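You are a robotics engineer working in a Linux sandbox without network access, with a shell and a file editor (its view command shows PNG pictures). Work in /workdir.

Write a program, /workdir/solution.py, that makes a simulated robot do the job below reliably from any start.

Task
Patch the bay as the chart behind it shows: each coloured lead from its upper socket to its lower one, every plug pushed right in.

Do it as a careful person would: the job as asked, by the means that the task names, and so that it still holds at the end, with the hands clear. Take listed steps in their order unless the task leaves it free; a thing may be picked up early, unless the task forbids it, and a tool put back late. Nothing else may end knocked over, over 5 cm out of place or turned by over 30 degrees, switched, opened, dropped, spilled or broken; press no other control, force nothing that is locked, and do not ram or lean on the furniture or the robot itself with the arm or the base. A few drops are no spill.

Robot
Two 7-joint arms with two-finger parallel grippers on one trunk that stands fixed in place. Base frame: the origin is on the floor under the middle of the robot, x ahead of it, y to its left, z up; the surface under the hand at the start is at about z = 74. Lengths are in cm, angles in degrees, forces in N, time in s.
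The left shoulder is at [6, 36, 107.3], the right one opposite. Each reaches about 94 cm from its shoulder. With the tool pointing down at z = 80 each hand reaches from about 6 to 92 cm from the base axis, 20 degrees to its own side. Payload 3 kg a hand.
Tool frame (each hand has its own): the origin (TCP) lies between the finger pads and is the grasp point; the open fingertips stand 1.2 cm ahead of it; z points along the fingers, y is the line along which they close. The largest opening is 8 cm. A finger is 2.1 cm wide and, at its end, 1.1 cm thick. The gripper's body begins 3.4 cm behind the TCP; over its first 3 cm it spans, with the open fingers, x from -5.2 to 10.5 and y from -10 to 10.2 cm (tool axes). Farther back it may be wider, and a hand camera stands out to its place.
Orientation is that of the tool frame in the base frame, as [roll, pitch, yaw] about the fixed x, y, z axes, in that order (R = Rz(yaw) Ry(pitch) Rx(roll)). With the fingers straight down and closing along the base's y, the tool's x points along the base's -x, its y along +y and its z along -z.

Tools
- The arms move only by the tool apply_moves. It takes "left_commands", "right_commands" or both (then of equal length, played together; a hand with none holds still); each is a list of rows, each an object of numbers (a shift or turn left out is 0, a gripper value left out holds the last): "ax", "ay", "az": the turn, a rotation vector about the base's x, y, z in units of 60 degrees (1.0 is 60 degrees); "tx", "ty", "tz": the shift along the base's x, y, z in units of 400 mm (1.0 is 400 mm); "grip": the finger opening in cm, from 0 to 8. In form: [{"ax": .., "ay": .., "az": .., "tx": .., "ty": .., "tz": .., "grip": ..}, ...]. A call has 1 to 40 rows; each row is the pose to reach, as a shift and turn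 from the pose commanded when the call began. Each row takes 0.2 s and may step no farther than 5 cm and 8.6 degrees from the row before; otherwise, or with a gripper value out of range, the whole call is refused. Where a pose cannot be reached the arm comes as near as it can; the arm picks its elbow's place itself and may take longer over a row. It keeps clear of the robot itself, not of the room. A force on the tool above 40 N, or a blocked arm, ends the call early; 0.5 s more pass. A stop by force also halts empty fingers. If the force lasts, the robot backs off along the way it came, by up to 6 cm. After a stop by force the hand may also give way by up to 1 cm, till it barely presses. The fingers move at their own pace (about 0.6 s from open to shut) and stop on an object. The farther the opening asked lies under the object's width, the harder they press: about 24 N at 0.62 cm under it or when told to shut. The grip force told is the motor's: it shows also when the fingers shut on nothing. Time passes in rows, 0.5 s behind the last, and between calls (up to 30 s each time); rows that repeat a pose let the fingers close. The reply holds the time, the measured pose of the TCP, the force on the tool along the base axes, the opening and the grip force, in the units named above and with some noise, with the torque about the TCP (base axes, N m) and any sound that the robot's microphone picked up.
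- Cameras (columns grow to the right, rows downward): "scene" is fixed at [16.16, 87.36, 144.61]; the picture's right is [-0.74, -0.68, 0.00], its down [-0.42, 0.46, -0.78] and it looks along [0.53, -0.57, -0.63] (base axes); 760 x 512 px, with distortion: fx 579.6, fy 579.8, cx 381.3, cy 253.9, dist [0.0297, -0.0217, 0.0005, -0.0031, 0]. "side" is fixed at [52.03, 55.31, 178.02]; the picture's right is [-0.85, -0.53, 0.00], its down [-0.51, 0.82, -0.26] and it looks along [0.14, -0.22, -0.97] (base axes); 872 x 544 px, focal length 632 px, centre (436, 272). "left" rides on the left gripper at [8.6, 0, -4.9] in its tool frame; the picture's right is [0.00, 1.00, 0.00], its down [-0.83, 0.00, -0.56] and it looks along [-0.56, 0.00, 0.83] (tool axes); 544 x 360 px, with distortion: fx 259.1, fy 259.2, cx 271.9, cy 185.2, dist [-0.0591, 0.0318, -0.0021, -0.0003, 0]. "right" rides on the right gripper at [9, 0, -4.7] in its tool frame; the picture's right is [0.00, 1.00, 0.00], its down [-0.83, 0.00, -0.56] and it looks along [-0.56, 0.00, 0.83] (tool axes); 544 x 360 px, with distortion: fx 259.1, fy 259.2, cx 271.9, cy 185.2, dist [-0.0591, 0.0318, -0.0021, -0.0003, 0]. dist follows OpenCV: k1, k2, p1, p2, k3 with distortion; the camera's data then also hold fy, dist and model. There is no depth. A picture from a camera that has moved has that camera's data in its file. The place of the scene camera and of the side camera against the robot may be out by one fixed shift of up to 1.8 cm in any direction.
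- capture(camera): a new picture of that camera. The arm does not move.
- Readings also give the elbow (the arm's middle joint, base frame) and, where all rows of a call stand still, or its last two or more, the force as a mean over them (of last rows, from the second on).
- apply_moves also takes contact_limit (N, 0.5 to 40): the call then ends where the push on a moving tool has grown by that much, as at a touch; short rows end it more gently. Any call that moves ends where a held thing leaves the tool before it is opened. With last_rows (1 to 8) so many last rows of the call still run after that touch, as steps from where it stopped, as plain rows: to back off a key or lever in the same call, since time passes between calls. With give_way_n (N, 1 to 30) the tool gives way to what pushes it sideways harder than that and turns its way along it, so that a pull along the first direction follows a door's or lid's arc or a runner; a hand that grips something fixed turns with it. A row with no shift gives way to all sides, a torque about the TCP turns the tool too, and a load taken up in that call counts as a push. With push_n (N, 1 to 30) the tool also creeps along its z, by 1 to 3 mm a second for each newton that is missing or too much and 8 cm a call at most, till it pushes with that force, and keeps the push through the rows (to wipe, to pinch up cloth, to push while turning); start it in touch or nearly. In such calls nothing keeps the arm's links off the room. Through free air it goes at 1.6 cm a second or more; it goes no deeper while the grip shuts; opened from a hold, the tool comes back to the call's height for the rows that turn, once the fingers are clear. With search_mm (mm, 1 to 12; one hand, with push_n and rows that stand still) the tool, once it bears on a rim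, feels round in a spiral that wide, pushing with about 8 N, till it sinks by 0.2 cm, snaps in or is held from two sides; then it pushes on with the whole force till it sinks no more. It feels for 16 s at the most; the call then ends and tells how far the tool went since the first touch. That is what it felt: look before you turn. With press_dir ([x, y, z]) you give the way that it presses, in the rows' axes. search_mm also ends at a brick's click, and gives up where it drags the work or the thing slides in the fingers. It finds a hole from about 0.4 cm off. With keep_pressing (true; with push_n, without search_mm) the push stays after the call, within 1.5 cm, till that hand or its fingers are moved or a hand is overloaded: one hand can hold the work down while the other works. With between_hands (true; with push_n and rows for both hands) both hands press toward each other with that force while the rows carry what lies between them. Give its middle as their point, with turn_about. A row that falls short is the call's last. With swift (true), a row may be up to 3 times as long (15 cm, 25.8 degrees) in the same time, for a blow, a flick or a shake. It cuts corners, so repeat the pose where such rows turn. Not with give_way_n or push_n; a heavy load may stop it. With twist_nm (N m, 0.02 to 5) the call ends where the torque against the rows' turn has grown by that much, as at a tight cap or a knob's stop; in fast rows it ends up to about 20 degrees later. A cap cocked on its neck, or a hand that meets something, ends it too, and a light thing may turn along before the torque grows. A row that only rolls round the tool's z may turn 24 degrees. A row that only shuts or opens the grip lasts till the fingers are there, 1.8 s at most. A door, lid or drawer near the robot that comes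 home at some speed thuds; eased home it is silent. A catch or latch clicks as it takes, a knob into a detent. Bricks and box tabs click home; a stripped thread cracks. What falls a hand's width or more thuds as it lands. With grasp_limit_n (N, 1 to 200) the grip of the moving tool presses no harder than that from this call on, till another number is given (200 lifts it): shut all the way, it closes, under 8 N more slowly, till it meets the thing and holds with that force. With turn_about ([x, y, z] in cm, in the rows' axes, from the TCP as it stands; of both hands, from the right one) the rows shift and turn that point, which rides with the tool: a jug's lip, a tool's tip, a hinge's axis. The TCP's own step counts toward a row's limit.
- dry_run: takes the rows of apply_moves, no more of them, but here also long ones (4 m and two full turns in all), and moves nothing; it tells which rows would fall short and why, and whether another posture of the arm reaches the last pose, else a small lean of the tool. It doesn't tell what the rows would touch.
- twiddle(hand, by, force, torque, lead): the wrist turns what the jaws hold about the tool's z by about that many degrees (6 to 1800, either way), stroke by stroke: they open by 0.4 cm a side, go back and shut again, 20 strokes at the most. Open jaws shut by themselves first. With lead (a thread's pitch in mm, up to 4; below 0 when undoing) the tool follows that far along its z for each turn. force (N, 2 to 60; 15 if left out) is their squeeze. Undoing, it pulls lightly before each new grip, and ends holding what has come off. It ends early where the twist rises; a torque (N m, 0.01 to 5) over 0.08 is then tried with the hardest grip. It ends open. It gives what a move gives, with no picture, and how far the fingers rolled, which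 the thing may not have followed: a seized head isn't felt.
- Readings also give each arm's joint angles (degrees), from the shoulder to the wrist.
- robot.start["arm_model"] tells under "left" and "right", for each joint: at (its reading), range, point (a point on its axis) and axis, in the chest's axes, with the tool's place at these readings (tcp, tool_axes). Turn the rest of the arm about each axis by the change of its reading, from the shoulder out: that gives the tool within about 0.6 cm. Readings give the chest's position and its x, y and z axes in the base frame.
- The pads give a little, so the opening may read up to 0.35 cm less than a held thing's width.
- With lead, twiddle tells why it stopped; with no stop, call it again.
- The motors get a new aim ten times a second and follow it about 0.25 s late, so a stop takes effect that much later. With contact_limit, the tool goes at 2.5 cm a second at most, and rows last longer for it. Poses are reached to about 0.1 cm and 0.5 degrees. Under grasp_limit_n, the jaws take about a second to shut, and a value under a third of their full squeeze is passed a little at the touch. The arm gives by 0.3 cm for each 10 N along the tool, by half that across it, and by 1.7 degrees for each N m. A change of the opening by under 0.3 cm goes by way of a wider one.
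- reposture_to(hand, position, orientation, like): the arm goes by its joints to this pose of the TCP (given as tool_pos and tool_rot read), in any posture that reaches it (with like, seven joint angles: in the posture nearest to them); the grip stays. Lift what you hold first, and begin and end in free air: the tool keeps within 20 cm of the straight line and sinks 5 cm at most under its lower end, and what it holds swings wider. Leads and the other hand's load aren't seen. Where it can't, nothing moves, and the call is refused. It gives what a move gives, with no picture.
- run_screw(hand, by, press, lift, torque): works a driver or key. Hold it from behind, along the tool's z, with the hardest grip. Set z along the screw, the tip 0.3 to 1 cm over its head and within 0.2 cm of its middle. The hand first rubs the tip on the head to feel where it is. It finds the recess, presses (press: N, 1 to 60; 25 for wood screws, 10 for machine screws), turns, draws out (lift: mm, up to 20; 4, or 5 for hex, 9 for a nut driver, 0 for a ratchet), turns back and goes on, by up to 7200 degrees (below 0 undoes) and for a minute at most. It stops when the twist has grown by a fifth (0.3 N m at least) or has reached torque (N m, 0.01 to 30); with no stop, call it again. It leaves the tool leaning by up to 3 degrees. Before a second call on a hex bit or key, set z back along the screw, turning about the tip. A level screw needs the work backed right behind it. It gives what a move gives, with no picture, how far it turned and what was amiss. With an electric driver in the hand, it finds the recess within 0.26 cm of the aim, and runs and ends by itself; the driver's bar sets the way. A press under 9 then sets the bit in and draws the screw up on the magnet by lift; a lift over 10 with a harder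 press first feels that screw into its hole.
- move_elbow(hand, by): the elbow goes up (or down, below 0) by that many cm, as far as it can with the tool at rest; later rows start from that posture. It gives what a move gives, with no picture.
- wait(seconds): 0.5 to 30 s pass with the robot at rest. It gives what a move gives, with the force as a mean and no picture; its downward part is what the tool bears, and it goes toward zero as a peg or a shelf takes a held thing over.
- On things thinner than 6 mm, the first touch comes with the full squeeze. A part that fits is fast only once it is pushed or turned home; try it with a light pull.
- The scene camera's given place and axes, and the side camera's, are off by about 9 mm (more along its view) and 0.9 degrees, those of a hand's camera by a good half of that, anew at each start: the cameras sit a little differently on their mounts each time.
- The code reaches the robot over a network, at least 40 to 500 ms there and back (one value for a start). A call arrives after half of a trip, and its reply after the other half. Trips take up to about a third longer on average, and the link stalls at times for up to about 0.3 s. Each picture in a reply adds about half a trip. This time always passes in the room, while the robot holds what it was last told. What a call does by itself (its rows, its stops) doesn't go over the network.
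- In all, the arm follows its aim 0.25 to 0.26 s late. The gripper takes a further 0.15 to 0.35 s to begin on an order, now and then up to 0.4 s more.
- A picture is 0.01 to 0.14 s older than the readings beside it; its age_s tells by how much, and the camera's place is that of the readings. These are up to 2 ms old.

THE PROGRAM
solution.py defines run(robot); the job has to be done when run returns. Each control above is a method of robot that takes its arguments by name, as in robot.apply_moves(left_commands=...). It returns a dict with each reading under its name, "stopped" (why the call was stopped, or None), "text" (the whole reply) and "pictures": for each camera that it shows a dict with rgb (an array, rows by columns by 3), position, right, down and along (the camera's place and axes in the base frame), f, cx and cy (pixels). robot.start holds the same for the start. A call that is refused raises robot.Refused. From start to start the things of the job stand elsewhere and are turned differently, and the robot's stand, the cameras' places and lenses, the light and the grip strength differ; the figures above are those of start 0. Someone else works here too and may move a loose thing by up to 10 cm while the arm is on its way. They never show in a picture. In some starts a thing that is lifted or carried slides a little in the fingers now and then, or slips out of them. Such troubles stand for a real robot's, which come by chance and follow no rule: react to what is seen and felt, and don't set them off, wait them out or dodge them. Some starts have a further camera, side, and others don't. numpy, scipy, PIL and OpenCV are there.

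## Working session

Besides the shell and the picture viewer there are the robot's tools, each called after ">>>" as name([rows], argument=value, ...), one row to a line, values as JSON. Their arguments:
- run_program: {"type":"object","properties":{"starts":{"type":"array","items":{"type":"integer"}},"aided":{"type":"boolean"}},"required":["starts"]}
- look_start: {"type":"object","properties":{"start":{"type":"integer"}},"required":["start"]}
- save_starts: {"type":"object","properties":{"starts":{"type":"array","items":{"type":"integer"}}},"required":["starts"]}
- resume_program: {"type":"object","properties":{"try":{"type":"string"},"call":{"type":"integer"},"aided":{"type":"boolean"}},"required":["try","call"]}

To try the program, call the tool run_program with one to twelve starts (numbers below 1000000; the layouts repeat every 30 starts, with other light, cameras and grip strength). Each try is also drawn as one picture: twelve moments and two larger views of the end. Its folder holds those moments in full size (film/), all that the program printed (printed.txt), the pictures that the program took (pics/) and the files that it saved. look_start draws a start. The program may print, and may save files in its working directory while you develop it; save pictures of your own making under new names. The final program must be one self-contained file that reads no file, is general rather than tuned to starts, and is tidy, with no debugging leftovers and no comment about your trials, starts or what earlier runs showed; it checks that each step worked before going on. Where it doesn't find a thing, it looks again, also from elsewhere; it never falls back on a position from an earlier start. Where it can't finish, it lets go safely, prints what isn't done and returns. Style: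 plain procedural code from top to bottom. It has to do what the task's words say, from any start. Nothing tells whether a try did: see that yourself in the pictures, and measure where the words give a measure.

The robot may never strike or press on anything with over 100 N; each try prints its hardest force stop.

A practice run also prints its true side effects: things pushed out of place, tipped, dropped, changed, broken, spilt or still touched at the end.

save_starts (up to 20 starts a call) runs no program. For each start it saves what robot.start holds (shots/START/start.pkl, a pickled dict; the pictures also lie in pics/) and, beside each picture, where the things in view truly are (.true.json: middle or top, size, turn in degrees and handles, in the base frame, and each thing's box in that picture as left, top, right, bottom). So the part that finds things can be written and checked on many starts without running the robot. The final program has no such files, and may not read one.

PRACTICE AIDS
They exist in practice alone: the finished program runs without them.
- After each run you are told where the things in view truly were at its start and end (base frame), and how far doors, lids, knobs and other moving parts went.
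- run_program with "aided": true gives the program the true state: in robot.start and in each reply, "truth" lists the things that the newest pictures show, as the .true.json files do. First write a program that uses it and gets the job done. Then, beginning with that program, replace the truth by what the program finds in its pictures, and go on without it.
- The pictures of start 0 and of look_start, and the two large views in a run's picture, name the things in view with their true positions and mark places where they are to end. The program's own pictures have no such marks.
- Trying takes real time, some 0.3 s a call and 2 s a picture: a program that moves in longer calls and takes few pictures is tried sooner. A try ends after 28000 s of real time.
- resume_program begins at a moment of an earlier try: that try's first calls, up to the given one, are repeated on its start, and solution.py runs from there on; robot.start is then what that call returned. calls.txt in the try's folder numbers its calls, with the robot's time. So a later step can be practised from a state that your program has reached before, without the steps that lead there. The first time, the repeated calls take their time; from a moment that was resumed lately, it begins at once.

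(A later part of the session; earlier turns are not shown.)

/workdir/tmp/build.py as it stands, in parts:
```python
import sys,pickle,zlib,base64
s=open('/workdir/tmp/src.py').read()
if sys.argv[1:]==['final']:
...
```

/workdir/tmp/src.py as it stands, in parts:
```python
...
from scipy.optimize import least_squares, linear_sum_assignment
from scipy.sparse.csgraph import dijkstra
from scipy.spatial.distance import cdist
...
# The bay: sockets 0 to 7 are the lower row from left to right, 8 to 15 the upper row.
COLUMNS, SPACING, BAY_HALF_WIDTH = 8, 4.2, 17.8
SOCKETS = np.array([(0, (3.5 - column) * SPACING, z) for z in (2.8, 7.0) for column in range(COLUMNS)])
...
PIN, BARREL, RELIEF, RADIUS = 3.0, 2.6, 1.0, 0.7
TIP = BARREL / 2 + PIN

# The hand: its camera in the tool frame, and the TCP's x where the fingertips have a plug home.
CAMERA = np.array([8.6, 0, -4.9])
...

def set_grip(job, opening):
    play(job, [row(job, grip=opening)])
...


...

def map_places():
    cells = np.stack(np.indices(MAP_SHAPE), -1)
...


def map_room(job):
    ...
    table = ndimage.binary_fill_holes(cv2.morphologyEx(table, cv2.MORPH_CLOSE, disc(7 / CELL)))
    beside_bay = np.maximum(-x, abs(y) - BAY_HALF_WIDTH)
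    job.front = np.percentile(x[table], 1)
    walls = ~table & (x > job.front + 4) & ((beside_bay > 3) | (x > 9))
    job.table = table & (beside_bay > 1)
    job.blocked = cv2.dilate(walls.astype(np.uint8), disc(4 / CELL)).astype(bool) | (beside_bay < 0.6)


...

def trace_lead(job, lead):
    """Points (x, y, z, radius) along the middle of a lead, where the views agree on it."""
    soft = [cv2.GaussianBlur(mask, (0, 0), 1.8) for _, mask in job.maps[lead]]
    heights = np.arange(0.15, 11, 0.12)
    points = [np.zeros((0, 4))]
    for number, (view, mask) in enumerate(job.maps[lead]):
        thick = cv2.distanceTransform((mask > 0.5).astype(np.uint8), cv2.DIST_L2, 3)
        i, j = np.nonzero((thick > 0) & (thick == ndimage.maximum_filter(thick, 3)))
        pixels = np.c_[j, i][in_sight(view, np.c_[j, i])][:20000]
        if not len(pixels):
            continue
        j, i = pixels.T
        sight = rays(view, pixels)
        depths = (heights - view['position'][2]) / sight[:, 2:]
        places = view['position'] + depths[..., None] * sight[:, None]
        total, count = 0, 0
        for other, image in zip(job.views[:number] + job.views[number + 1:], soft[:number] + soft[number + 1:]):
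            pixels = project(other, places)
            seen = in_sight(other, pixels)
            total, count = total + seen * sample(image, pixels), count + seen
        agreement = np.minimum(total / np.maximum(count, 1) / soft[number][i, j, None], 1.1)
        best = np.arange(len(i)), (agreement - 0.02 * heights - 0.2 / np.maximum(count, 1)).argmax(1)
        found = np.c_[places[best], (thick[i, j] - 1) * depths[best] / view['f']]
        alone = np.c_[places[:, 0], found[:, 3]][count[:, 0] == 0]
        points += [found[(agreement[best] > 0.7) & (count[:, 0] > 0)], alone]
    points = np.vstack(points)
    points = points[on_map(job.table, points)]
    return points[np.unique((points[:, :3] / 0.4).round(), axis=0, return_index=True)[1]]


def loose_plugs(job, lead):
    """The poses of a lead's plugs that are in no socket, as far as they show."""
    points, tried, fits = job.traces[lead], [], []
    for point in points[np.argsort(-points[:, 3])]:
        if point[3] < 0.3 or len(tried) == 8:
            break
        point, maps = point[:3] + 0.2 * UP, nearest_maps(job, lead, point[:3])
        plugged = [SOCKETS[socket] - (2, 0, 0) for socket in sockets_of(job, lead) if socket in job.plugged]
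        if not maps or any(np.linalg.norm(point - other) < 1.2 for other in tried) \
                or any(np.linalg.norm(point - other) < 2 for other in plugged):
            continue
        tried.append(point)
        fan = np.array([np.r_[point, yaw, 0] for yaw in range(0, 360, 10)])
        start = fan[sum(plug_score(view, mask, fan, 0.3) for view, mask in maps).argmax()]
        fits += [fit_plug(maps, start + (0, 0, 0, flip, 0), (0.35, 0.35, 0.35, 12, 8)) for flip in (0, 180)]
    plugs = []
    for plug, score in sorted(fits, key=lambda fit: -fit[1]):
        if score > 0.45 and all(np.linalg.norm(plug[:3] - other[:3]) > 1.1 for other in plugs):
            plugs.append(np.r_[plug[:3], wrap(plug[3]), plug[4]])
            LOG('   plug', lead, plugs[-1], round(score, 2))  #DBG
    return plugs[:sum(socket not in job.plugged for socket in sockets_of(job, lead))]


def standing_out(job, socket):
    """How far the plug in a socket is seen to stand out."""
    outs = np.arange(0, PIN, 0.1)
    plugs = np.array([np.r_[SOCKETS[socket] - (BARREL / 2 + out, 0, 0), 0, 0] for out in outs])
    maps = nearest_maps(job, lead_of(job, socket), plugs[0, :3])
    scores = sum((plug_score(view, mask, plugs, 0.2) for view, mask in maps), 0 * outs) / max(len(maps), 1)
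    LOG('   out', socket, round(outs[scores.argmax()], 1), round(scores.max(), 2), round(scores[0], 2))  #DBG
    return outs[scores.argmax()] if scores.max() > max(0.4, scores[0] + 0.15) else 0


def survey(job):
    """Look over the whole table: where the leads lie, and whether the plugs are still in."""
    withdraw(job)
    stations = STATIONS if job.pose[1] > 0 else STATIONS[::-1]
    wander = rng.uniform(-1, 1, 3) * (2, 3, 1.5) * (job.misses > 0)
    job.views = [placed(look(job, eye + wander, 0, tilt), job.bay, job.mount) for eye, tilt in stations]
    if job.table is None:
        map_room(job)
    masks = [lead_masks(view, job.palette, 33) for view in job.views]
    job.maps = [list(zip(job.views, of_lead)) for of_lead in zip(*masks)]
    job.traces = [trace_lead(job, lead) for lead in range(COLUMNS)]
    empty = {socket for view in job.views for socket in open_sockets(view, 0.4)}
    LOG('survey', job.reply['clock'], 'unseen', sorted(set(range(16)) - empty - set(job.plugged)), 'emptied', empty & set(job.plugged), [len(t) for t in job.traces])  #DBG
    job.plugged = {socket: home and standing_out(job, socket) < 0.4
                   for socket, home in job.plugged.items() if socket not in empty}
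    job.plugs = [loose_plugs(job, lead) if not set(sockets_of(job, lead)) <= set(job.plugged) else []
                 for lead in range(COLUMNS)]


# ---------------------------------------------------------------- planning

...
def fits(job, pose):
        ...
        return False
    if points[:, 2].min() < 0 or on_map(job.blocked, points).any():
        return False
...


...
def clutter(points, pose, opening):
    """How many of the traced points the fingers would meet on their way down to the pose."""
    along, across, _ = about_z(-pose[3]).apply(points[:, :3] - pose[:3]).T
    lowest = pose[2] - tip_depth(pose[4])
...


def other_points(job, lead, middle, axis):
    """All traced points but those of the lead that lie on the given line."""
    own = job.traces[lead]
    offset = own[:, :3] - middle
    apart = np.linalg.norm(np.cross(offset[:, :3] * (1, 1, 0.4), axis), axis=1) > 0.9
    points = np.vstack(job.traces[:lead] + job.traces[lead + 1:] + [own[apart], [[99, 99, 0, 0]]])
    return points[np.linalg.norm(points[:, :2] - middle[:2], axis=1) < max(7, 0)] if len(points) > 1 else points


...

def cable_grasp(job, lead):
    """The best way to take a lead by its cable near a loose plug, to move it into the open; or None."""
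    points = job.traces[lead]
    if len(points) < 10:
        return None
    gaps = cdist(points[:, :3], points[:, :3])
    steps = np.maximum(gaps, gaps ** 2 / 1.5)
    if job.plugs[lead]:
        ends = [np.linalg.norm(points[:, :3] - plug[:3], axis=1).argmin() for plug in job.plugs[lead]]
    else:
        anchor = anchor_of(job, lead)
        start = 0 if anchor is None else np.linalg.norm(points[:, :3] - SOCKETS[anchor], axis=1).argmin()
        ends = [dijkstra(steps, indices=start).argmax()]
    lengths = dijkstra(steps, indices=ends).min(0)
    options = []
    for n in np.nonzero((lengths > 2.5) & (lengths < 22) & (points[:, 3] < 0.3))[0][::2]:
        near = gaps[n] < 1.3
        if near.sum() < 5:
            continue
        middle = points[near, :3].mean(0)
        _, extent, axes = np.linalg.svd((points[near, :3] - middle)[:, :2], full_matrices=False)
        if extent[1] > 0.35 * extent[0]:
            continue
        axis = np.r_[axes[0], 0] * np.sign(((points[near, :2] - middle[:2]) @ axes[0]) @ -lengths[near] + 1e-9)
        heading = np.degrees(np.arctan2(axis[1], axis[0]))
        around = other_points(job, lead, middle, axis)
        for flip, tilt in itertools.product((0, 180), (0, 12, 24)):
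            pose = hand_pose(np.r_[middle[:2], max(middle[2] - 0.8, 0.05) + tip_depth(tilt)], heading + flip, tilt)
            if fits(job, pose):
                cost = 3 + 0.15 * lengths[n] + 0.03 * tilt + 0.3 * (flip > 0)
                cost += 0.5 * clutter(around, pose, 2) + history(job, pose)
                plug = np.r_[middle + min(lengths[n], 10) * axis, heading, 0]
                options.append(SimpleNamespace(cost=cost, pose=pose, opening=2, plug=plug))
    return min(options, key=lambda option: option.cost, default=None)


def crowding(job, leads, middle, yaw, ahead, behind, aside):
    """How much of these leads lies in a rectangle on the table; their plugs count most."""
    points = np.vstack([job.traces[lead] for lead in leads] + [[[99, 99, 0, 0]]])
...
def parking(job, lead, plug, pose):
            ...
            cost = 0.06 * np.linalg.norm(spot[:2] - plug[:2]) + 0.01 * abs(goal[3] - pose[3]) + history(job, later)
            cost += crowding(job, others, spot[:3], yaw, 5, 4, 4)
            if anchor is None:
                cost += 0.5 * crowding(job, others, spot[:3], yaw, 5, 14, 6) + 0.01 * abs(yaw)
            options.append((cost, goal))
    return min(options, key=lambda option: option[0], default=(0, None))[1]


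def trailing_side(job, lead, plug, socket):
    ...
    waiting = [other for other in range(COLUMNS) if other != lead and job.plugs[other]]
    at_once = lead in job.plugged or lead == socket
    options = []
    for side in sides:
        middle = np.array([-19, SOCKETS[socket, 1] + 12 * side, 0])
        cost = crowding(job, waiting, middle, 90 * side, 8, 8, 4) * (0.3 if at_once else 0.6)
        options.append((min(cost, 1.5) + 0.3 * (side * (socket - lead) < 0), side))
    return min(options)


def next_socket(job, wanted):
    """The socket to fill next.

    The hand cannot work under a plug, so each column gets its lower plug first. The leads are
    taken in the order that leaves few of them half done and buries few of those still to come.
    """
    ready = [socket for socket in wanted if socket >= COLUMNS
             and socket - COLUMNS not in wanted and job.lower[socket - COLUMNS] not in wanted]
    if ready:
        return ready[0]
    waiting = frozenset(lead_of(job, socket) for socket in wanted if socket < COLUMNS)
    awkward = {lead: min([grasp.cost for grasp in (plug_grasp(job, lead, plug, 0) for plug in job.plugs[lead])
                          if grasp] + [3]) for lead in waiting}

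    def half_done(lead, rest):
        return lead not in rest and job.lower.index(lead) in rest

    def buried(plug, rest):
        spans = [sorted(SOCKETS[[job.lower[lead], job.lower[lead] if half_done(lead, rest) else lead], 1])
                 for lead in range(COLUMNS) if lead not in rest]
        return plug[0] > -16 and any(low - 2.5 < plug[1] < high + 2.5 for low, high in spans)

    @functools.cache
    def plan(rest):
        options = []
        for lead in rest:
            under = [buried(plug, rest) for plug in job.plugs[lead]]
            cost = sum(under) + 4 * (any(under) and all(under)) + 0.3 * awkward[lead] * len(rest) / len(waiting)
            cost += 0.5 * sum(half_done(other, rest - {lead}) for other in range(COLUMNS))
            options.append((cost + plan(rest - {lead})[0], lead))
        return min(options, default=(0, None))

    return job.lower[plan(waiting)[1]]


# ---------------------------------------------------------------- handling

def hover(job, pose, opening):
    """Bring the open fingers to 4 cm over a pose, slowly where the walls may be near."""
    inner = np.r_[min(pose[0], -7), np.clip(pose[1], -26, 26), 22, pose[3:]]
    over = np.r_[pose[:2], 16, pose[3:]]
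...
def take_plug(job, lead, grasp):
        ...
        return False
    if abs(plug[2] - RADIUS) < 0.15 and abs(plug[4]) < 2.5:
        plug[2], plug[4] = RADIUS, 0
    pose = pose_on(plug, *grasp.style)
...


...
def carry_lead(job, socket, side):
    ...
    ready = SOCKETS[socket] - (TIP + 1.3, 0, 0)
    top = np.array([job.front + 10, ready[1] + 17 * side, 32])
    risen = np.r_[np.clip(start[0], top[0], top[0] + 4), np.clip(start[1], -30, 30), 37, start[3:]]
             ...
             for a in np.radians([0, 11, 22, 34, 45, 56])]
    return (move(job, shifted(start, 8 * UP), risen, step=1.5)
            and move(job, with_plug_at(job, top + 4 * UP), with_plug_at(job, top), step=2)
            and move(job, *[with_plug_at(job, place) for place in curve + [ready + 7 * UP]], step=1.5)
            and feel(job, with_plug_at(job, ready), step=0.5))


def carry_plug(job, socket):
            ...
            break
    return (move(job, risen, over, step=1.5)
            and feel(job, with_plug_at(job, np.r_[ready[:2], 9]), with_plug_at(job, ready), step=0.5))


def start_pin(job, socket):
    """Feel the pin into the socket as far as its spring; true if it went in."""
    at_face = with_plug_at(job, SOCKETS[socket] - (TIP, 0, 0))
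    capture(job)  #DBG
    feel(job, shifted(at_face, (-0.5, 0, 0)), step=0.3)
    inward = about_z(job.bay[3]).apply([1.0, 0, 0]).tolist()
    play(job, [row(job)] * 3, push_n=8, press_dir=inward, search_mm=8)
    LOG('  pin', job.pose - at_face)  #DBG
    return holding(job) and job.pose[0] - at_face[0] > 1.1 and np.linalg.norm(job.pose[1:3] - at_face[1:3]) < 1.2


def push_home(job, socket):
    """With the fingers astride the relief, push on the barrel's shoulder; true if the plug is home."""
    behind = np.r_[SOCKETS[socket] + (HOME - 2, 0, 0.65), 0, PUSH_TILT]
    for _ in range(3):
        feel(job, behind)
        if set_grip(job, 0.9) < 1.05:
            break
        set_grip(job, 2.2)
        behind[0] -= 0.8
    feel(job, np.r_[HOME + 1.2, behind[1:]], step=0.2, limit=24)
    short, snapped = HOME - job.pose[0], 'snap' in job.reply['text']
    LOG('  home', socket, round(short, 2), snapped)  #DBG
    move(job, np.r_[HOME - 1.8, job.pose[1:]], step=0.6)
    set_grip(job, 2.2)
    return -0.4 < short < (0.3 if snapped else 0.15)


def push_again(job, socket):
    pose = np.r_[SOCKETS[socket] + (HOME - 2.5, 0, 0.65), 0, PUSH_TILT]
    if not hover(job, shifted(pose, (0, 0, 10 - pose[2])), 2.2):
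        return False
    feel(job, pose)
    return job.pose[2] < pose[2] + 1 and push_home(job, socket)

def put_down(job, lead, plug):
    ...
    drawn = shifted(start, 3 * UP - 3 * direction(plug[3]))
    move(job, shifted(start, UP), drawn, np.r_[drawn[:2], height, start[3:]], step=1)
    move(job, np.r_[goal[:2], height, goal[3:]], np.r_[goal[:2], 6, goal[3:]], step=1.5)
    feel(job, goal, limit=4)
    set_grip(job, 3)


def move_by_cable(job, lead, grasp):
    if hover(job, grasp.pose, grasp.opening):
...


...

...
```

View /workdir/tmp/v.png

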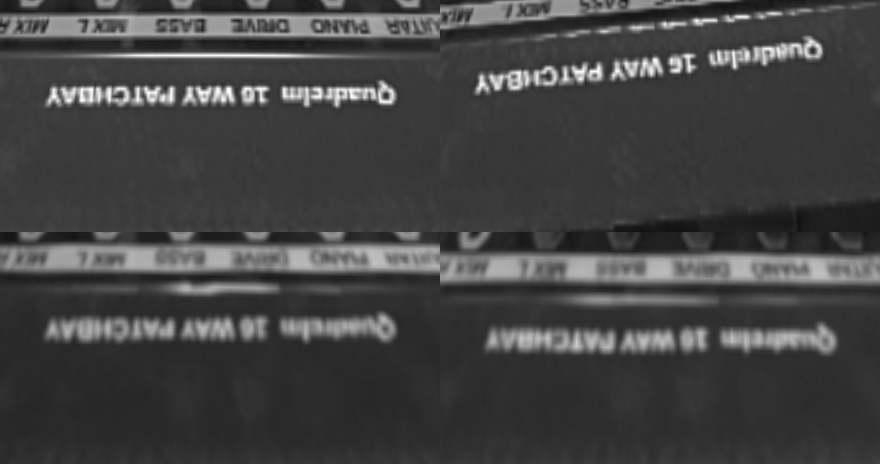

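```bash
cd /workdir && cp tmp/src.py tmp/src_v1.py && cat > tmp/p1.py <<'E'
s=open('/workdir/tmp/src.py').read()
def rep(a,b):
    global s
    assert s.count(a)==1,(s.count(a),a)
    s=s.replace(a,b)
def repdef(name,new):
    global s
    i=s.index('def '+name+'(');j=s.index('\n\n\n',i)
    s=s[:i]+new.strip('\n')+s[j:]
rep("from scipy.sparse.csgraph import dijkstra","from scipy.sparse.csgraph import connected_components, dijkstra")
rep("COLUMNS, SPACING, BAY_HALF_WIDTH = 8, 4.2, 17.8","COLUMNS, SPACING, BAY_HALF_WIDTH, BAY_HEIGHT = 8, 4.2, 17.8, 10")
rep("TIP = BARREL / 2 + PIN\n","TIP = BARREL / 2 + PIN\nLEAD = 32.5  # from the middle of one barrel to that of the other\n")
rep('''def set_grip(job, opening):''','''def carry(job, *poses):
    """Move with a lead in the hand, and stop if it catches: a hard pull would shift the bay."""
    return feel(job, *poses, limit=5, step=1.5)


def set_grip(job, opening):''')
rep('''def map_places():''','''def bay_top(view, margin, cell, yaw):
    """The lettering along the front of the bay's top, as seen from above in axes turned by yaw."""
    x, y = np.mgrid[-2 - margin:3 + margin:cell, -10.5 - margin:10.5 + margin:cell]
    places = np.dstack([x, y, 0 * x + BAY_HEIGHT]) @ about_z(yaw).as_matrix().T
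    return sample(view['rgb'].min(2).astype(np.float32), project(view, places))


def follow_bay(job, picture):
    """The bay stands loose on the table; find how far it has slid since it was first looked over."""
    job.first_view = job.first_view or placed(picture, job.bay, job.mount)
    bay = job.bay
    for margin, cell, turn in ((10.5, 0.15, 1.5), (0.6, 0.04, 0.15)):
        view, template = placed(picture, bay, job.mount), bay_top(job.first_view, 0, cell, 0)
        yaws = turn * np.arange(-8, 9)
        scores = np.array([cv2.matchTemplate(bay_top(view, margin, cell, yaw), template, cv2.TM_CCOEFF_NORMED)
                           for yaw in yaws])
        k, i, j = np.unravel_index(scores.argmax(), scores.shape)
        bay = bay + np.r_[about_z(bay[3] + yaws[k]).apply([i * cell - margin, j * cell - margin, 0]), yaws[k]]
    slid = np.linalg.norm((bay - job.bay) * (1, 1, 1, np.radians(BAY_HALF_WIDTH)))
    LOG('   bay', bay - job.bay, round(float(scores.max()), 2))  #DBG
    if scores.max() > 0.7 and slid > 0.13:
        job.bay = bay
        take_reading(job, job.reply)
        if slid > 0.8:
            job.table = None


def map_places():''')
repdef('trace_lead','''
def trace_lead(job, lead):
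    """Points (x, y, z, radius) along the middle of a lead, where the views agree on it."""
    soft = [cv2.GaussianBlur(mask, (0, 0), 1.8) for _, mask in job.maps[lead]]
    heights = np.arange(0.15, 11, 0.12)
    points = [np.zeros((0, 4))]
    for number, (view, mask) in enumerate(job.maps[lead]):
        thick = cv2.distanceTransform((mask > 0.5).astype(np.uint8), cv2.DIST_L2, 3)
        i, j = np.nonzero((soft[number] > 0.42) & (thick > 1) & (thick == ndimage.maximum_filter(thick, 3)))
        pixels = np.c_[j, i][in_sight(view, np.c_[j, i])][:20000]
        if not len(pixels):
            continue
        j, i = pixels.T
        sight = rays(view, pixels)
        depths = (heights - view['position'][2]) / sight[:, 2:]
        places = view['position'] + depths[..., None] * sight[:, None]
        total, count = 0, 0
        for other, image in zip(job.views[:number] + job.views[number + 1:], soft[:number] + soft[number + 1:]):
            pixels = project(other, places)
            seen = in_sight(other, pixels)
            total, count = total + seen * sample(image, pixels), count + seen
        agreement = np.minimum(total / np.maximum(count, 1) / soft[number][i, j, None], 1.1)
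        best = np.arange(len(i)), (agreement - 0.02 * heights - 0.2 / np.maximum(count, 1)).argmax(1)
        found = np.c_[places[best], (thick[i, j] - 1) * depths[best] / view['f']]
        alone = np.c_[places[:, 0], found[:, 3]][count[:, 0] == 0]
        points += [found[(agreement[best] > 0.7) & (count[:, 0] > 0)], alone]
    points = np.vstack(points)
    at_face = (points[:, 0] > -2) & (abs(points[:, 1]) < BAY_HALF_WIDTH + 1)
    points = points[on_map(job.table, points) & ~at_face]
    points = points[np.unique((points[:, :3] / 0.4).round(), axis=0, return_index=True)[1]]
    pieces = connected_components(cdist(points[:, :3], points[:, :3]) < 1.6)[1]
    return points[np.bincount(pieces)[pieces] >= 10]
''')
repdef('loose_plugs','''
def loose_plugs(job, lead):
    """The poses of a lead's plugs that are in no socket, as far as they show."""
    missing = sum(socket not in job.plugged for socket in sockets_of(job, lead))
    seated = [SOCKETS[socket] - (2, 0, 0) for socket in sockets_of(job, lead) if socket in job.plugged]
    points, tried, fits, sure = job.traces[lead], [], [], []
    for point in points[np.argsort(-points[:, 3])]:
        if point[3] < 0.3 or len(tried) == 6 or len(sure) == missing:
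            break
        point, maps = point[:3] + 0.2 * UP, nearest_maps(job, lead, point[:3])
        if not maps or any(np.linalg.norm(point - other) < 1.2 for other in tried) \\
                or any(np.linalg.norm(point - other) < 2 for other in seated + sure):
            continue
        tried.append(point)
        fan = np.array([np.r_[point, yaw, 0] for yaw in range(0, 360, 10)])
        start = fan[sum(plug_score(view, mask, fan, 0.3) for view, mask in maps).argmax()]
        fits.append(max((fit_plug(maps, start + (0, 0, 0, flip, 0), (0.35, 0.35, 0.35, 12, 8)) for flip in (0, 180)),
                        key=lambda fit: fit[1]))
        if fits[-1][1] > 0.75 and all(np.linalg.norm(fits[-1][0][:3] - other) > 1.1 for other in sure):
            sure.append(fits[-1][0][:3])
    plugs = []
    for plug, score in sorted(fits, key=lambda fit: -fit[1]):
        if score > 0.45 and all(np.linalg.norm(plug[:3] - other[:3]) > 1.1 for other in plugs + seated):
            plugs.append(np.r_[plug[:3], wrap(plug[3]), plug[4]])
            LOG('   plug', lead, plugs[-1], round(score, 2))  #DBG
    return plugs[:missing]
''')
rep("    LOG('   out', socket,","    if outs[scores.argmax()] > 0.15 or scores.max() < 0.5: LOG('   out', socket,")
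repdef('survey','''
def survey(job):
    """Look over the whole table: where the leads lie, and whether the plugs are still in."""
    withdraw(job)
    stations = STATIONS if job.pose[1] > 0 else STATIONS[::-1]
    wander = rng.uniform(-1, 1, 3) * (2, 3, 1.5) * (job.misses > 0)
    pictures = [look(job, eye + wander * (eye[1] != 0), 0, tilt) for eye, tilt in stations]
    follow_bay(job, pictures[len(pictures) // 2])
    job.views = [placed(picture, job.bay, job.mount) for picture in pictures]
    if job.table is None:
        map_room(job)
    masks = [lead_masks(view, job.palette, 33) for view in job.views]
    job.maps = [list(zip(job.views, of_lead)) for of_lead in zip(*masks)]
    job.traces = [trace_lead(job, lead) for lead in range(COLUMNS)]
    empty = {socket for view in job.views[1:-1] for socket in open_sockets(view, 0.4)}
    LOG('survey', job.reply['clock'], 'unseen', sorted(set(range(16)) - empty - set(job.plugged)), 'emptied', empty & set(job.plugged), [len(t) for t in job.traces])  #DBG
    job.plugged = {socket: home and standing_out(job, socket) < 0.35
                   for socket, home in job.plugged.items() if socket not in empty}
    job.plugs = [loose_plugs(job, lead) for lead in range(COLUMNS)]
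''')
repdef('other_points','''
def other_points(job, lead, middle, axis):
    """The traced points about a place, but for those of the lead that lie on the line through it."""
    own = job.traces[lead]
    apart = np.linalg.norm(np.cross((own[:, :3] - middle) * (1, 1, 0.4), axis), axis=1) > 0.9
    points = np.vstack(job.traces[:lead] + job.traces[lead + 1:] + [own[apart]])
    return points[np.linalg.norm(points[:, :2] - middle[:2], axis=1) < 7]
''')
rep("about_z(-pose[3]).apply(points[:, :3] - pose[:3]).T","((points[:, :3] - pose[:3]) @ about_z(pose[3]).as_matrix()).T")
repdef('cable_grasp','''
def cable_grasp(job, lead):
    """The best way to take a lead by its cable near a loose plug, to move it into the open; or None."""
    points, anchor = job.traces[lead], anchor_of(job, lead)
    if not len(points):
        return None
    gaps = cdist(points[:, :3], points[:, :3])

    def lengths_from(place):
        off = np.linalg.norm(points[:, :3] - place, axis=1)
        return off.min() + dijkstra(np.maximum(gaps, 3 * gaps - 2.4), indices=off.argmin())

    if job.plugs[lead]:
        lengths = np.min([lengths_from(plug[:3]) for plug in job.plugs[lead]], 0)
    elif anchor is not None:
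        lengths = LEAD - lengths_from(SOCKETS[anchor] - (BARREL / 2, 0, 0))
    else:
        lengths = lengths_from(points[lengths_from(points[0, :3]).argmax(), :3])
    options = []
    for n in np.nonzero((lengths > 2.8) & (lengths < 20) & (points[:, 3] < 0.3))[0][::2]:
        near = gaps[n] < 1.3
        middle = points[near, :3].mean(0)
        offsets = (points[near, :3] - middle) * (1, 1, 0)
        extent, axes = np.linalg.eigh(offsets.T @ offsets)
        if near.sum() < 5 or extent[1] > 0.12 * extent[2]:
            continue
        axis = axes[:, 2] * (1 if offsets @ axes[:, 2] @ lengths[near] < 0 else -1)
        heading = np.degrees(np.arctan2(axis[1], axis[0]))
        around = other_points(job, lead, middle, axis)
        for flip, tilt in itertools.product((0, 180), (0, 12, 24)):
            pose = hand_pose(np.r_[middle[:2], max(middle[2] - 0.8, 0.05) + tip_depth(tilt)], heading + flip, tilt)
            if fits(job, pose):
                cost = 3 + 0.15 * lengths[n] + 0.03 * tilt + 0.3 * (flip > 0)
                cost += 0.7 * clutter(around, pose, 2) + history(job, pose)
                plug = np.r_[middle + lengths[n] * axis, heading, 0]
                options.append(SimpleNamespace(cost=cost, pose=pose, opening=2, plug=plug, middle=middle))
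    return min(options, key=lambda option: option.cost, default=None)
''')
rep("""            cost += crowding(job, others, spot[:3], yaw, 5, 4, 4)
""","""            cost += crowding(job, others, spot[:3], yaw, 5, 4, 4)
            if anchor is not None:
                slack = LEAD - np.linalg.norm(plug[:2] - pose[:2]) - np.linalg.norm((goal[:3] - SOCKETS[anchor])[:2])
                cost += max(3 - slack, 0)
""")
rep("""    at_once = lead in job.plugged or lead == socket
""","")
rep("""        cost = crowding(job, waiting, middle, 90 * side, 8, 8, 4) * (0.3 if at_once else 0.6)
""","""        cost = 0.4 * crowding(job, waiting, middle, 90 * side, 8, 8, 4)
""")
repdef('next_socket','''
def next_socket(job, wanted):
    """The socket to fill next.

    The hand cannot work under a plug or just left of one, so an upper socket waits for the lower
    ones there. The leads are taken in the order that leaves few of them half done, lays few loops
    over those, and buries few of the plugs still to come.
    """
    waiting = frozenset(lead_of(job, socket) for socket in wanted if socket < COLUMNS)

    def finished(rest):
        unfilled = {job.lower[lead] for lead in rest}
        return {lead for lead in range(COLUMNS) if lead not in rest and not unfilled & {lead - 1, lead}}

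    def awkward(lead):
        grasps = [plug_grasp(job, lead, plug, job.lower[lead]) for plug in job.plugs[lead]]
        return min([grasp.cost for grasp in grasps if grasp] + [3]) + 2 * job.failures[job.lower[lead]]

    def span(lead, done):
        return sorted(SOCKETS[[job.lower[lead], lead if lead in done else job.lower[lead]], 1])

    @functools.cache
    def plan(rest):
        options, done = [], finished(rest)
        spans = [span(lead, done) for lead in range(COLUMNS) if lead not in rest]
        for lead in rest:
            under = [plug[0] > -16 and any(low - 2.5 < plug[1] < high + 2.5 for low, high in spans)
                     for plug in job.plugs[lead]]
            cost = sum(under) + 4 * (any(under) and all(under)) + 0.3 * trouble[lead] * len(rest) / len(waiting)
            cost += 0.5 * (job.lower[lead] - 1 in done)
            after = finished(rest - {lead})
            for half_done in set(range(COLUMNS)) - after - (rest - {lead}):
                y = SOCKETS[job.lower[half_done], 1]
                cost += 0.3 + sum(0.5 * (low < y < high) + 0.3 * (low <= y <= high)
                                  for low, high in (span(other, after) for other in after - done))
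            options.append((cost + plan(rest - {lead})[0], lead))
        return min(options, default=(0, None))

    ready = [COLUMNS + lead_of(job, socket) for socket in reversed(job.plugged)
             if lead_of(job, socket) in finished(waiting) and COLUMNS + lead_of(job, socket) in wanted]
    if ready or not waiting:
        return min(ready or wanted, key=lambda socket: job.failures[socket])
    trouble = {lead: awkward(lead) for lead in waiting}
    return job.lower[plan(waiting)[1]]
''')
rep("""    if abs(plug[2] - RADIUS) < 0.15 and abs(plug[4]) < 2.5:
""","""    plug[3:] = (plug[3:] + grasp.plug[3:]) / 2
    if abs(plug[2] - RADIUS) < 0.15 and abs(plug[4]) < 3:
""")
rep("""    return (move(job, shifted(start, 8 * UP), risen, step=1.5)
            and move(job, with_plug_at(job, top + 4 * UP), with_plug_at(job, top), step=2)
            and move(job, *[with_plug_at(job, place) for place in curve + [ready + 7 * UP]], step=1.5)
            and feel(job, with_plug_at(job, ready), step=0.5))
""","""    if not (carry(job, shifted(start, 8 * UP), risen) and move(job, with_plug_at(job, top + 4 * UP), step=1.2)):
        return False
    for _ in range(SWING): job.robot.capture(camera='scene')  #DBG
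    take_reading(job, job.robot.wait(seconds=3))
    for _ in range(SWING): job.robot.capture(camera='scene')  #DBG
    return (holding(job) and move(job, *[with_plug_at(job, place) for place in curve + [ready + 7 * UP]], step=1.2)
            and feel(job, with_plug_at(job, ready), step=0.5))
""")
rep("""    return (move(job, risen, over, step=1.5)
            and feel(job, with_plug_at(job, np.r_[ready[:2], 9]), with_plug_at(job, ready), step=0.5))
""","""    return (carry(job, risen, over)
            and feel(job, with_plug_at(job, np.r_[ready[:2], 9]), with_plug_at(job, ready), step=0.5))
""")
repdef('start_pin','''
def start_pin(job, socket):
    """Put the pin into the socket as far as its spring, feeling for the hole if need be; true if in."""
    at_face = with_plug_at(job, SOCKETS[socket] - (TIP, 0, 0))
    capture(job)  #DBG
    feel(job, shifted(at_face, (-0.5, 0, 0)), shifted(at_face, (1.7, 0, 0)), step=0.2, limit=5)
    if holding(job) and job.pose[0] - at_face[0] < 1.3:
        inward = about_z(job.bay[3]).apply([1.0, 0, 0]).tolist()
        play(job, [row(job)] * 3, push_n=8, press_dir=inward, search_mm=8)
    LOG('  pin', job.pose - at_face)  #DBG
    return holding(job) and job.pose[0] - at_face[0] > 1.1 and np.linalg.norm(job.pose[1:3] - at_face[1:3]) < 1.2
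''')
repdef('push_home','''
def push_home(job, socket):
    """With the fingers astride the relief, push on the barrel's shoulder; true if the plug is home."""
    behind = np.r_[SOCKETS[socket] + (HOME - 2, 0, 0.65), 0, PUSH_TILT]
    for _ in range(3):
        feel(job, behind)
        if set_grip(job, 0.85) < 1.05:
            break
        set_grip(job, 2.2)
        behind[0] -= 0.8
    for force in (17, 24):
        feel(job, np.r_[HOME + 0.9, behind[1:]], step=0.2, limit=force)
        short, snapped = HOME - job.pose[0], 'snap' in job.reply['text']
        home = job.reply['left_opening'] < 1.1 and -0.35 < short < (0.2 if snapped else 0.1 if force > 20 else -1)
        LOG('  home', socket, round(short, 2), snapped, home)  #DBG
        if home or job.reply['left_opening'] > 1.1:
            break
        move(job, shifted(job.pose, (-0.5, 0, 0)))
    if job.reply['left_opening'] > 1.1:
        set_grip(job, 2.2)
    move(job, np.r_[HOME - 1.5, job.pose[1:]], step=0.4, grip=2.2)
    return home
''')
rep("""    move(job, shifted(start, UP), drawn, np.r_[drawn[:2], height, start[3:]], step=1)
    move(job, np.r_[goal[:2], height, goal[3:]], np.r_[goal[:2], 6, goal[3:]], step=1.5)
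    feel(job, goal, limit=4)
""","""    if not carry(job, shifted(start, UP), drawn, np.r_[drawn[:2], height, start[3:]], np.r_[goal[:2], height, goal[3:]],
                 np.r_[goal[:2], 5, goal[3:]]):
        goal = np.r_[min(job.pose[0], -7), job.pose[1], goal[2], job.pose[3:]]
    feel(job, goal, limit=4)
""")
repdef('move_by_cable','''
def move_by_cable(job, lead, grasp):
    """Look again from close by, take the cable and lay its plug in the open."""
    if not hover(job, grasp.pose, grasp.opening):
        return
    view = placed(capture(job), job.bay, job.mount)
    shifts = np.linspace(-0.8, 0.8, 17)[:, None] * direction(grasp.plug[3] + 90)
    line = grasp.middle + np.linspace(-0.8, 0.8, 9)[:, None] * direction(grasp.plug[3])
    mask = cv2.GaussianBlur(lead_masks(view, job.palette, 12)[lead], (0, 0), 2)
    seen = sample(mask, project(view, shifts[:, None] + line)).mean(1)
    LOG('  close cable', round(float(seen.max()), 2), shifts[seen.argmax()])  #DBG
    if seen.max() > 0.5:
        pose = shifted(grasp.pose, shifts[seen.argmax()])
        feel(job, shifted(pose, 2 * UP), shifted(pose, -0.1 * UP), step=0.25, limit=3)
        if job.pose[2] < pose[2] + 0.5 and 0.12 < set_grip(job, 0) < 0.9:
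            put_down(job, lead, grasp.plug)
        set_grip(job, 2.5)
''')
rep("""        if by_cable and (grasp is None or by_cable.cost < grasp.cost):
""","""        if by_cable and by_cable.cost < min(grasp.cost if grasp else np.inf, 9 + 3 * job.failures[socket]):
""")
rep("""    failures = np.zeros(2 * COLUMNS, int)
""","")
rep("if failures[socket] < 8]","if job.failures[socket] < 8]")
rep("""        if not wanted or failures.sum() > 40:
            return undone
""","""        if not wanted or job.failures.sum() > 40:
            return undone
        if job.failures.sum() > MAXFAIL or job.reply['clock'] > MAXCLOCK: return undone  #DBG
""")
rep("        failures[socket] += bool(half_in)","        job.failures[socket] += bool(half_in)")
rep("table=None, plugged={}, tried=[], misses=0)","first_view=None, table=None, plugged={}, tried=[], misses=0,\n                          failures=np.zeros(2 * COLUMNS, int))")
rep("STATE = None  #DBG\n","STATE = None; SWING = 0; MAXFAIL = 7; MAXCLOCK = 1500  #DBG\n")
open('/workdir/tmp/src.py','w').write(s)
E
python3 tmp/p1.py && cat > tmp/t8.py <<'E'
from off import *
import time
ims=[]
for run,t in (('014_start0',34),('014_start0',531),('014_start0',641),('014_start0',685),('014_start3',37),('014_start3',698),('014_start3',1365),('014_start3',1705)):
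    job=state(run,t);job.first_view=state(run,0).views[2];job.failures=np.zeros(16,int)
    job.reply={'left_tool_rot':[180,0,180],'left_tool_pos':np.array([50,30,100.]),'clock':0}
    src.LOG=lambda *a:print(*a) if 'bay' in a[0] or 'out' in a[0] or 'survey' in a[0] else None
    src.withdraw=lambda j:None;it=iter(job.pictures);src.look=lambda *a:next(it)
    t0=time.time();survey(job);t1=time.time()
    wanted=[k for k in range(16) if k not in job.plugged];order=[]
    if wanted:
        k=next_socket(job,wanted);t2=time.time()
        print(run,t,round(t1-t0,1),round(t2-t1,1),k,[len(p) for p in job.plugs],cable_grasp(job,lead_of(job,k)))
    ims+=[topmap(job)]
    if t<100:
        while wanted:
            k=next_socket(job,wanted);order.append(k);wanted.remove(k);job.plugged[k]=True
        print(order)
sheet(ims,2)
E
cd tmp && python3 t8.py
```

```text
   bay [0. 0. 0. 0.] 1.0
survey 0 unseen [] emptied set() [177, 223, 215, 187, 139, 165, 126, 109]
014_start0 34 9.4 0.3 4 [2, 2, 2, 2, 2, 2, 2, 2] namespace(cost=np.float64(3.4352485021457717), pose=array([-10.08,  10.78,   1.25,  -0.15,   0.  ]), opening=2, plug=array([-7.17, 10.77,  0.27, -0.15,  0.  ]), middle=array([-10.08,  10.78,   0.27]))
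[4, 0, 1, 9, 3, 2, 8, 10, 11, 7, 5, 12, 6, 13, 14, 15]
   bay [0.   0.   0.   0.15] 0.93
survey 0 unseen [] emptied set() [83, 236, 138, 147, 140, 167, 170, 139]
014_start0 531 7.4 0.1 5 [1, 2, 0, 0, 2, 2, 1, 2] namespace(cost=np.float64(3.498446541368754), pose=array([-15.02,  32.66,   1.25, -13.11,   0.  ]), opening=2, plug=array([-11.78,  31.91,   0.6 , -13.11,   0.  ]), middle=array([-15.02,  32.66,   0.6 ]))
   bay [0. 0. 0. 0.] 0.93
survey 0 unseen [] emptied set() [86, 226, 122, 146, 145, 170, 166, 169]
014_start0 641 6.4 0.0 9 [0, 1, 0, 0, 2, 2, 1, 1] namespace(cost=np.float64(4.557948172494471), pose=array([-17.93,  19.67,   1.25,  99.88,   0.  ]), opening=2, plug=array([-19.71,  29.9 ,   0.3 ,  99.88,   0.  ]), middle=array([-17.93,  19.67,   0.3 ]))
   bay [-1.5  -0.87  0.    5.7 ] 0.93
survey 0 unseen [] emptied set() [83, 127, 130, 142, 151, 178, 190, 151]
014_start0 685 6.6 0.0 9 [0, 0, 0, 0, 2, 2, 1, 2] namespace(cost=np.float64(6.208816032245511), pose=array([ -14.48,   12.88,    4.51, -183.96,   12.  ]), opening=2, plug=array([-33.43,  14.19,   3.92, 176.04,   0.  ]), middle=array([-14.48,  12.88,   3.92]))
   bay [0. 0. 0. 0.] 1.0
survey 0 unseen [] emptied set() [147, 212, 153, 173, 144, 173, 146, 191]
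014_start3 37 9.2 0.2 4 [2, 2, 2, 2, 2, 2, 2, 2] namespace(cost=np.float64(3.4375698682196387), pose=array([-10.43,  15.01,   1.25,  -0.15,   0.  ]), opening=2, plug=array([-7.52, 15.01,  0.59, -0.15,  0.  ]), middle=array([-10.43,  15.01,   0.59]))
[4, 0, 1, 9, 3, 2, 8, 10, 11, 7, 5, 12, 6, 13, 14, 15]
   bay [0.08 0.04 0.   0.  ] 0.98
survey 0 unseen [] emptied set() [102, 237, 125, 130, 127, 166, 166, 137]
014_start3 698 5.5 0.0 9 [0, 1, 0, 0, 2, 2, 1, 0] namespace(cost=np.float64(4.405397132996373), pose=array([-18.82,  22.16,   1.25, 102.1 ,   0.  ]), opening=2, plug=array([-20.79,  31.32,   0.77, 102.1 ,   0.  ]), middle=array([-18.82,  22.16,   0.77]))
   bay [ 0.53  0.04  0.   -0.45] 0.97
survey 0 unseen [] emptied set() [123, 230, 136, 64, 146, 176, 136, 133]
   out 1 0.2 0.45 0.43
014_start3 1365 4.0 0.0 13 [0, 0, 0, 0, 0, 1, 1, 0] namespace(cost=np.float64(3.470562498983141), pose=array([ -19.21,  -21.79,    1.25, -103.73,    0.  ]), opening=2, plug=array([ -19.95,  -24.84,    0.22, -103.73,    0.  ]), middle=array([-19.21, -21.79,   0.22]))
   bay [ 0.56  0.04  0.   -0.3 ] 0.96
survey 0 unseen [] emptied set() [131, 255, 147, 64, 142, 139, 142, 147]
   out 3 0.0 0.45 0.45
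   out 1 0.3 0.4 0.38
   out 0 0.0 0.49 0.49
014_start3 1705 3.7 0.0 14 [0, 0, 0, 0, 0, 0, 1, 0] namespace(cost=np.float64(3.474438650491591), pose=array([-18.25,  -4.47,   1.34, 100.39,   0.  ]), opening=2, plug=array([-18.82,  -1.36,   0.94, 100.39,   0.  ]), middle=array([-18.25,  -4.47,   0.94]))
```

View /workdir/tmp/v.png

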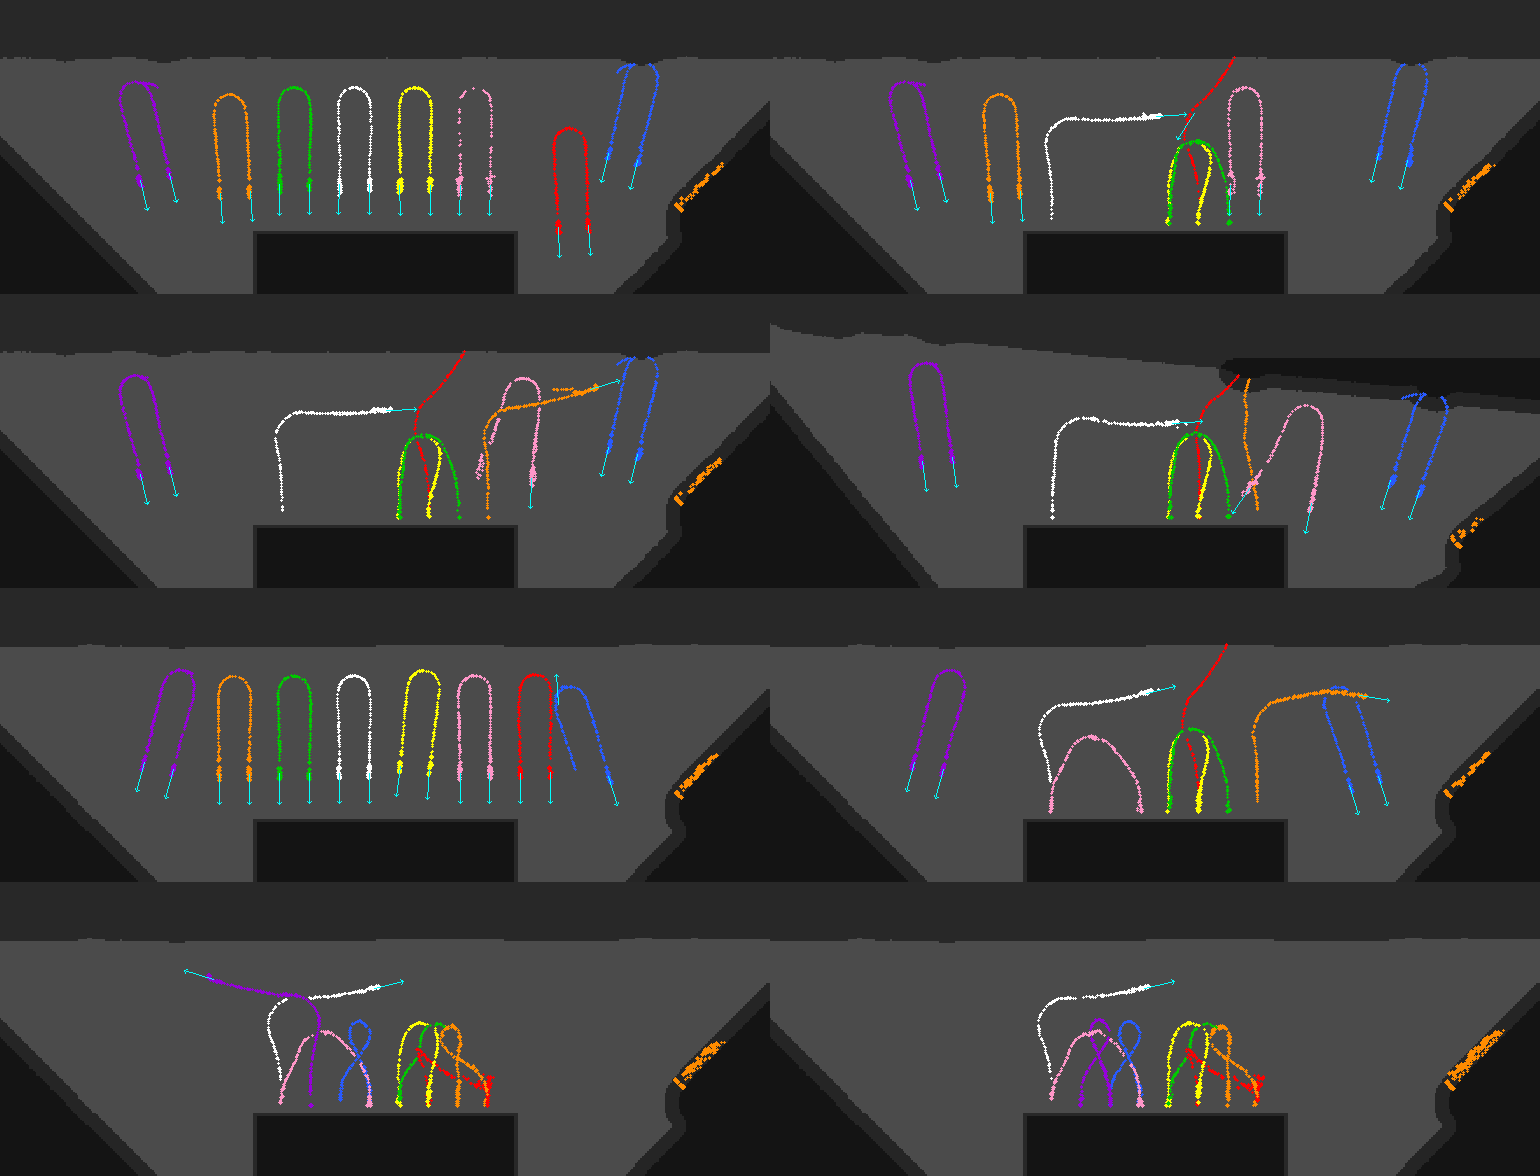

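```bash
cd /workdir && cat > tmp/pt.py <<'E'
s=open('/workdir/tmp/src.py').read()
def rep(a,b):
    global s
    assert s.count(a)==1,(s.count(a),a)
    s=s.replace(a,b)
def repdef(name,new):
    global s
    i=s.index('def '+name+'(');j=s.index('\n\n\n',i)
    s=s[:i]+new.strip('\n')+s[j:]
def done():
    open('/workdir/tmp/src.py','w').write(s)
E
cat > tmp/p2.py <<'E'
from pt import *
rep("""        if slid > 0.8:
            job.table = None
""","")
rep("""    job.table = table & (beside_bay > 1)
    job.blocked = cv2.dilate(walls.astype(np.uint8), disc(4 / CELL)).astype(bool) | (beside_bay < 0.6)
""","""    job.table, job.mapped_from = table, job.bay
    job.blocked = cv2.dilate(walls.astype(np.uint8), disc(4 / CELL)).astype(bool)
""")
rep("""    beside_bay = np.maximum(-x, abs(y) - BAY_HALF_WIDTH)
""","")
rep("((beside_bay > 3) | (x > 9))","((beside_bay(places) > 3) | (x > 9))")
rep("def map_places():",'''def beside_bay(points):
    return np.maximum(-points[..., 0], abs(points[..., 1]) - BAY_HALF_WIDTH)


def map_places():''')
repdef('on_map','''
def to_map(job, points):
    """The points in the frame that the bay had when the room was mapped."""
    in_room = points @ about_z(-job.bay[3]).as_matrix() + job.bay[:3]
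    return (in_room - job.mapped_from[:3]) @ about_z(job.mapped_from[3]).as_matrix()


def on_map(job, grid, points):
    cells = ((to_map(job, points)[..., :2] - MAP_CORNER) / CELL).round().astype(int)
    cells = np.clip(cells, 0, np.array(MAP_SHAPE) - 1)
    return grid[cells[..., 0], cells[..., 1]]


def front_edge(job, y):
    return job.front - to_map(job, np.array([0, y, 0]))[0]
''')
rep("""    at_face = (points[:, 0] > -2) & (abs(points[:, 1]) < BAY_HALF_WIDTH + 1)
    points = points[on_map(job.table, points) & ~at_face]
""","""    points = points[on_map(job, job.table, points) & (beside_bay(points) > 1.8)]
""")
rep("points[:, 2].min() < 0 or on_map(job.blocked, points).any():","points[:, 2].min() < 0 or beside_bay(points).min() < 0.6 or on_map(job, job.blocked, points).any():")
rep("top = np.array([job.front + 10, ready[1] + 17 * side, 32])","top = np.array([front_edge(job, ready[1] + 17 * side) + 10.5, ready[1] + 17 * side, 32])")
repdef('loose_plugs','''
def loose_plugs(job, lead):
    """The poses of a lead's plugs that are in no socket, as far as they show."""
    missing = sum(socket not in job.plugged for socket in sockets_of(job, lead))
    taken = [SOCKETS[socket] - (2, 0, 0) for socket in sockets_of(job, lead) if socket in job.plugged]
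    points = job.traces[lead][job.traces[lead][:, 3] > 0.3, :3]
    guesses, plugs = [], []
    for point in points[np.unique((points[:, :2] / 0.8).round(), axis=0, return_index=True)[1]] if missing else []:
        maps = nearest_maps(job, lead, point)
        fan = np.array([np.r_[point[:2], max(point[2], RADIUS), yaw, 0] for yaw in range(0, 180, 15)])
        scores = sum((plug_score(view, mask, fan, 0.4) for view, mask in maps), np.zeros(len(fan))) / max(len(maps), 1)
        guesses.append((scores.max(), fan[scores.argmax()], maps))
    for likeness, guess, maps in sorted(guesses, key=lambda guess: -guess[0])[:12]:
        if likeness < 0.2 or len(plugs) == missing or any(np.linalg.norm(guess[:3] - other) < 1.4 for other in taken):
            continue
        plug, score = max((fit_plug(maps, guess + (0, 0, 0, flip, 0), (0.35, 0.35, 0.35, 12, 8)) for flip in (0, 180)),
                          key=lambda fit: fit[1])
        LOG('   plug', lead, plug, round(float(likeness), 2), round(float(score), 2))  #DBG
        if score > 0.55 and all(np.linalg.norm(plug[:3] - other) > 1.1 for other in taken):
            plugs.append(np.r_[plug[:3], wrap(plug[3]), plug[4]])
        taken.append(plug[:3])
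    return plugs
''')
done()
E
cd tmp && python3 p2.py && sed -i "s/job.failures=np.zeros(16,int)/job.failures=np.zeros(16,int);job.mapped_from=job.bay/; s/if 'bay' in a\[0\] or/if 'plug' in a[0] and a[-1]<0.8 or/" t8.py && python3 t8.py | cut -c1-100
```

```text
Traceback (most recent call last):
  File "/workdir/tmp/t8.py", line 9, in <module>
    t0=time.time();survey(job);t1=time.time()
                   ~~~~~~^^^^^
  File "/workdir/tmp/src.py", line 558, in survey
    job.traces = [trace_lead(job, lead) for lead in range(COLUMNS)]
                  ~~~~~~~~~~^^^^^^^^^^^
  File "/workdir/tmp/src.py", line 507, in trace_lead
    points = points[on_map(job, job.table, points) & (beside_bay(points) > 1.8)]
                    ~~~~~~^^^^^^^^^^^^^^^^^^^^^^^^
  File "/workdir/tmp/src.py", line 401, in on_map
    cells = ((to_map(job, points)[..., :2] - MAP_CORNER) / CELL).round().astype(int)
              ~~~~~~^^^^^^^^^^^^^
  File "/workdir/tmp/src.py", line 396, in to_map
    in_room = points @ about_z(-job.bay[3]).as_matrix() + job.bay[:3]
              ~~~~~~~^~~~~~~~~~~~~~~~~~~~~~~~~~~~~~~~~~
ValueError: matmul: Input operand 1 has a mismatch in its core dimension 0, with gufunc signature (n?,k),(k,m?)->(n?,m?) (size 3 is different from 4)
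```

```bash
cd /workdir/tmp && sed -i 's/points = points\[on_map(job, job.table, points) &/points = points[on_map(job, job.table, points[:, :3]) \&/' src.py && python3 t8.py | cut -c1-100
```

```text
survey 0 unseen [] emptied set() [177, 223, 215, 187, 139, 165, 126, 109]
   plug 1 [ -6.66 -19.2    0.69   4.33   0.98] 0.88 0.79
   plug 6 [-7.61 -6.51  0.74 -1.03  0.23] 0.78 0.63
   plug 7 [-7.5  10.73  0.72 -0.61  4.74] 0.62 0.67
   plug 7 [-7.48 15.03  0.73 -1.35  4.38] 0.4 0.67
014_start0 34 7.8 0.2 4 [2, 2, 2, 2, 2, 2, 2, 2] namespace(cost=np.float64(3.43638078660094), pose=aTraceback (most recent call last):
  File "/workdir/tmp/off.py", line 35, in topmap
    im[on_map(job.table,g)]=75; im[on_map(job.blocked,g)]//=2
       ~~~~~~^^^^^^^^^^^^^
TypeError: on_map() missing 1 required positional argument: 'points'

During handling of the above exception, another exception occurred:

Traceback (most recent call last):
  File "/workdir/tmp/t8.py", line 14, in <module>
    ims+=[topmap(job)]
          ~~~~~~^^^^^
  File "/workdir/tmp/off.py", line 37, in topmap
    im[on_map(job,job.table,g)]=75; im[on_map(job,job.blocked,g)]//=2
       ~~~~~~^^^^^^^^^^^^^^^^^
  File "/workdir/tmp/src.py", line 401, in on_map
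    cells = ((to_map(job, points)[..., :2] - MAP_CORNER) / CELL).round().astype(int)
              ~~~~~~^^^^^^^^^^^^^
  File "/workdir/tmp/src.py", line 396, in to_map
    in_room = points @ about_z(-job.bay[3]).as_matrix() + job.bay[:3]
              ~~~~~~~^~~~~~~~~~~~~~~~~~~~~~~~~~~~~~~~~~
ValueError: matmul: Input operand 1 has a mismatch in its core dimension 0, with gufunc signature (n?,k),(k,m?)->(n?,m?) (size 3 is different from 2)
```

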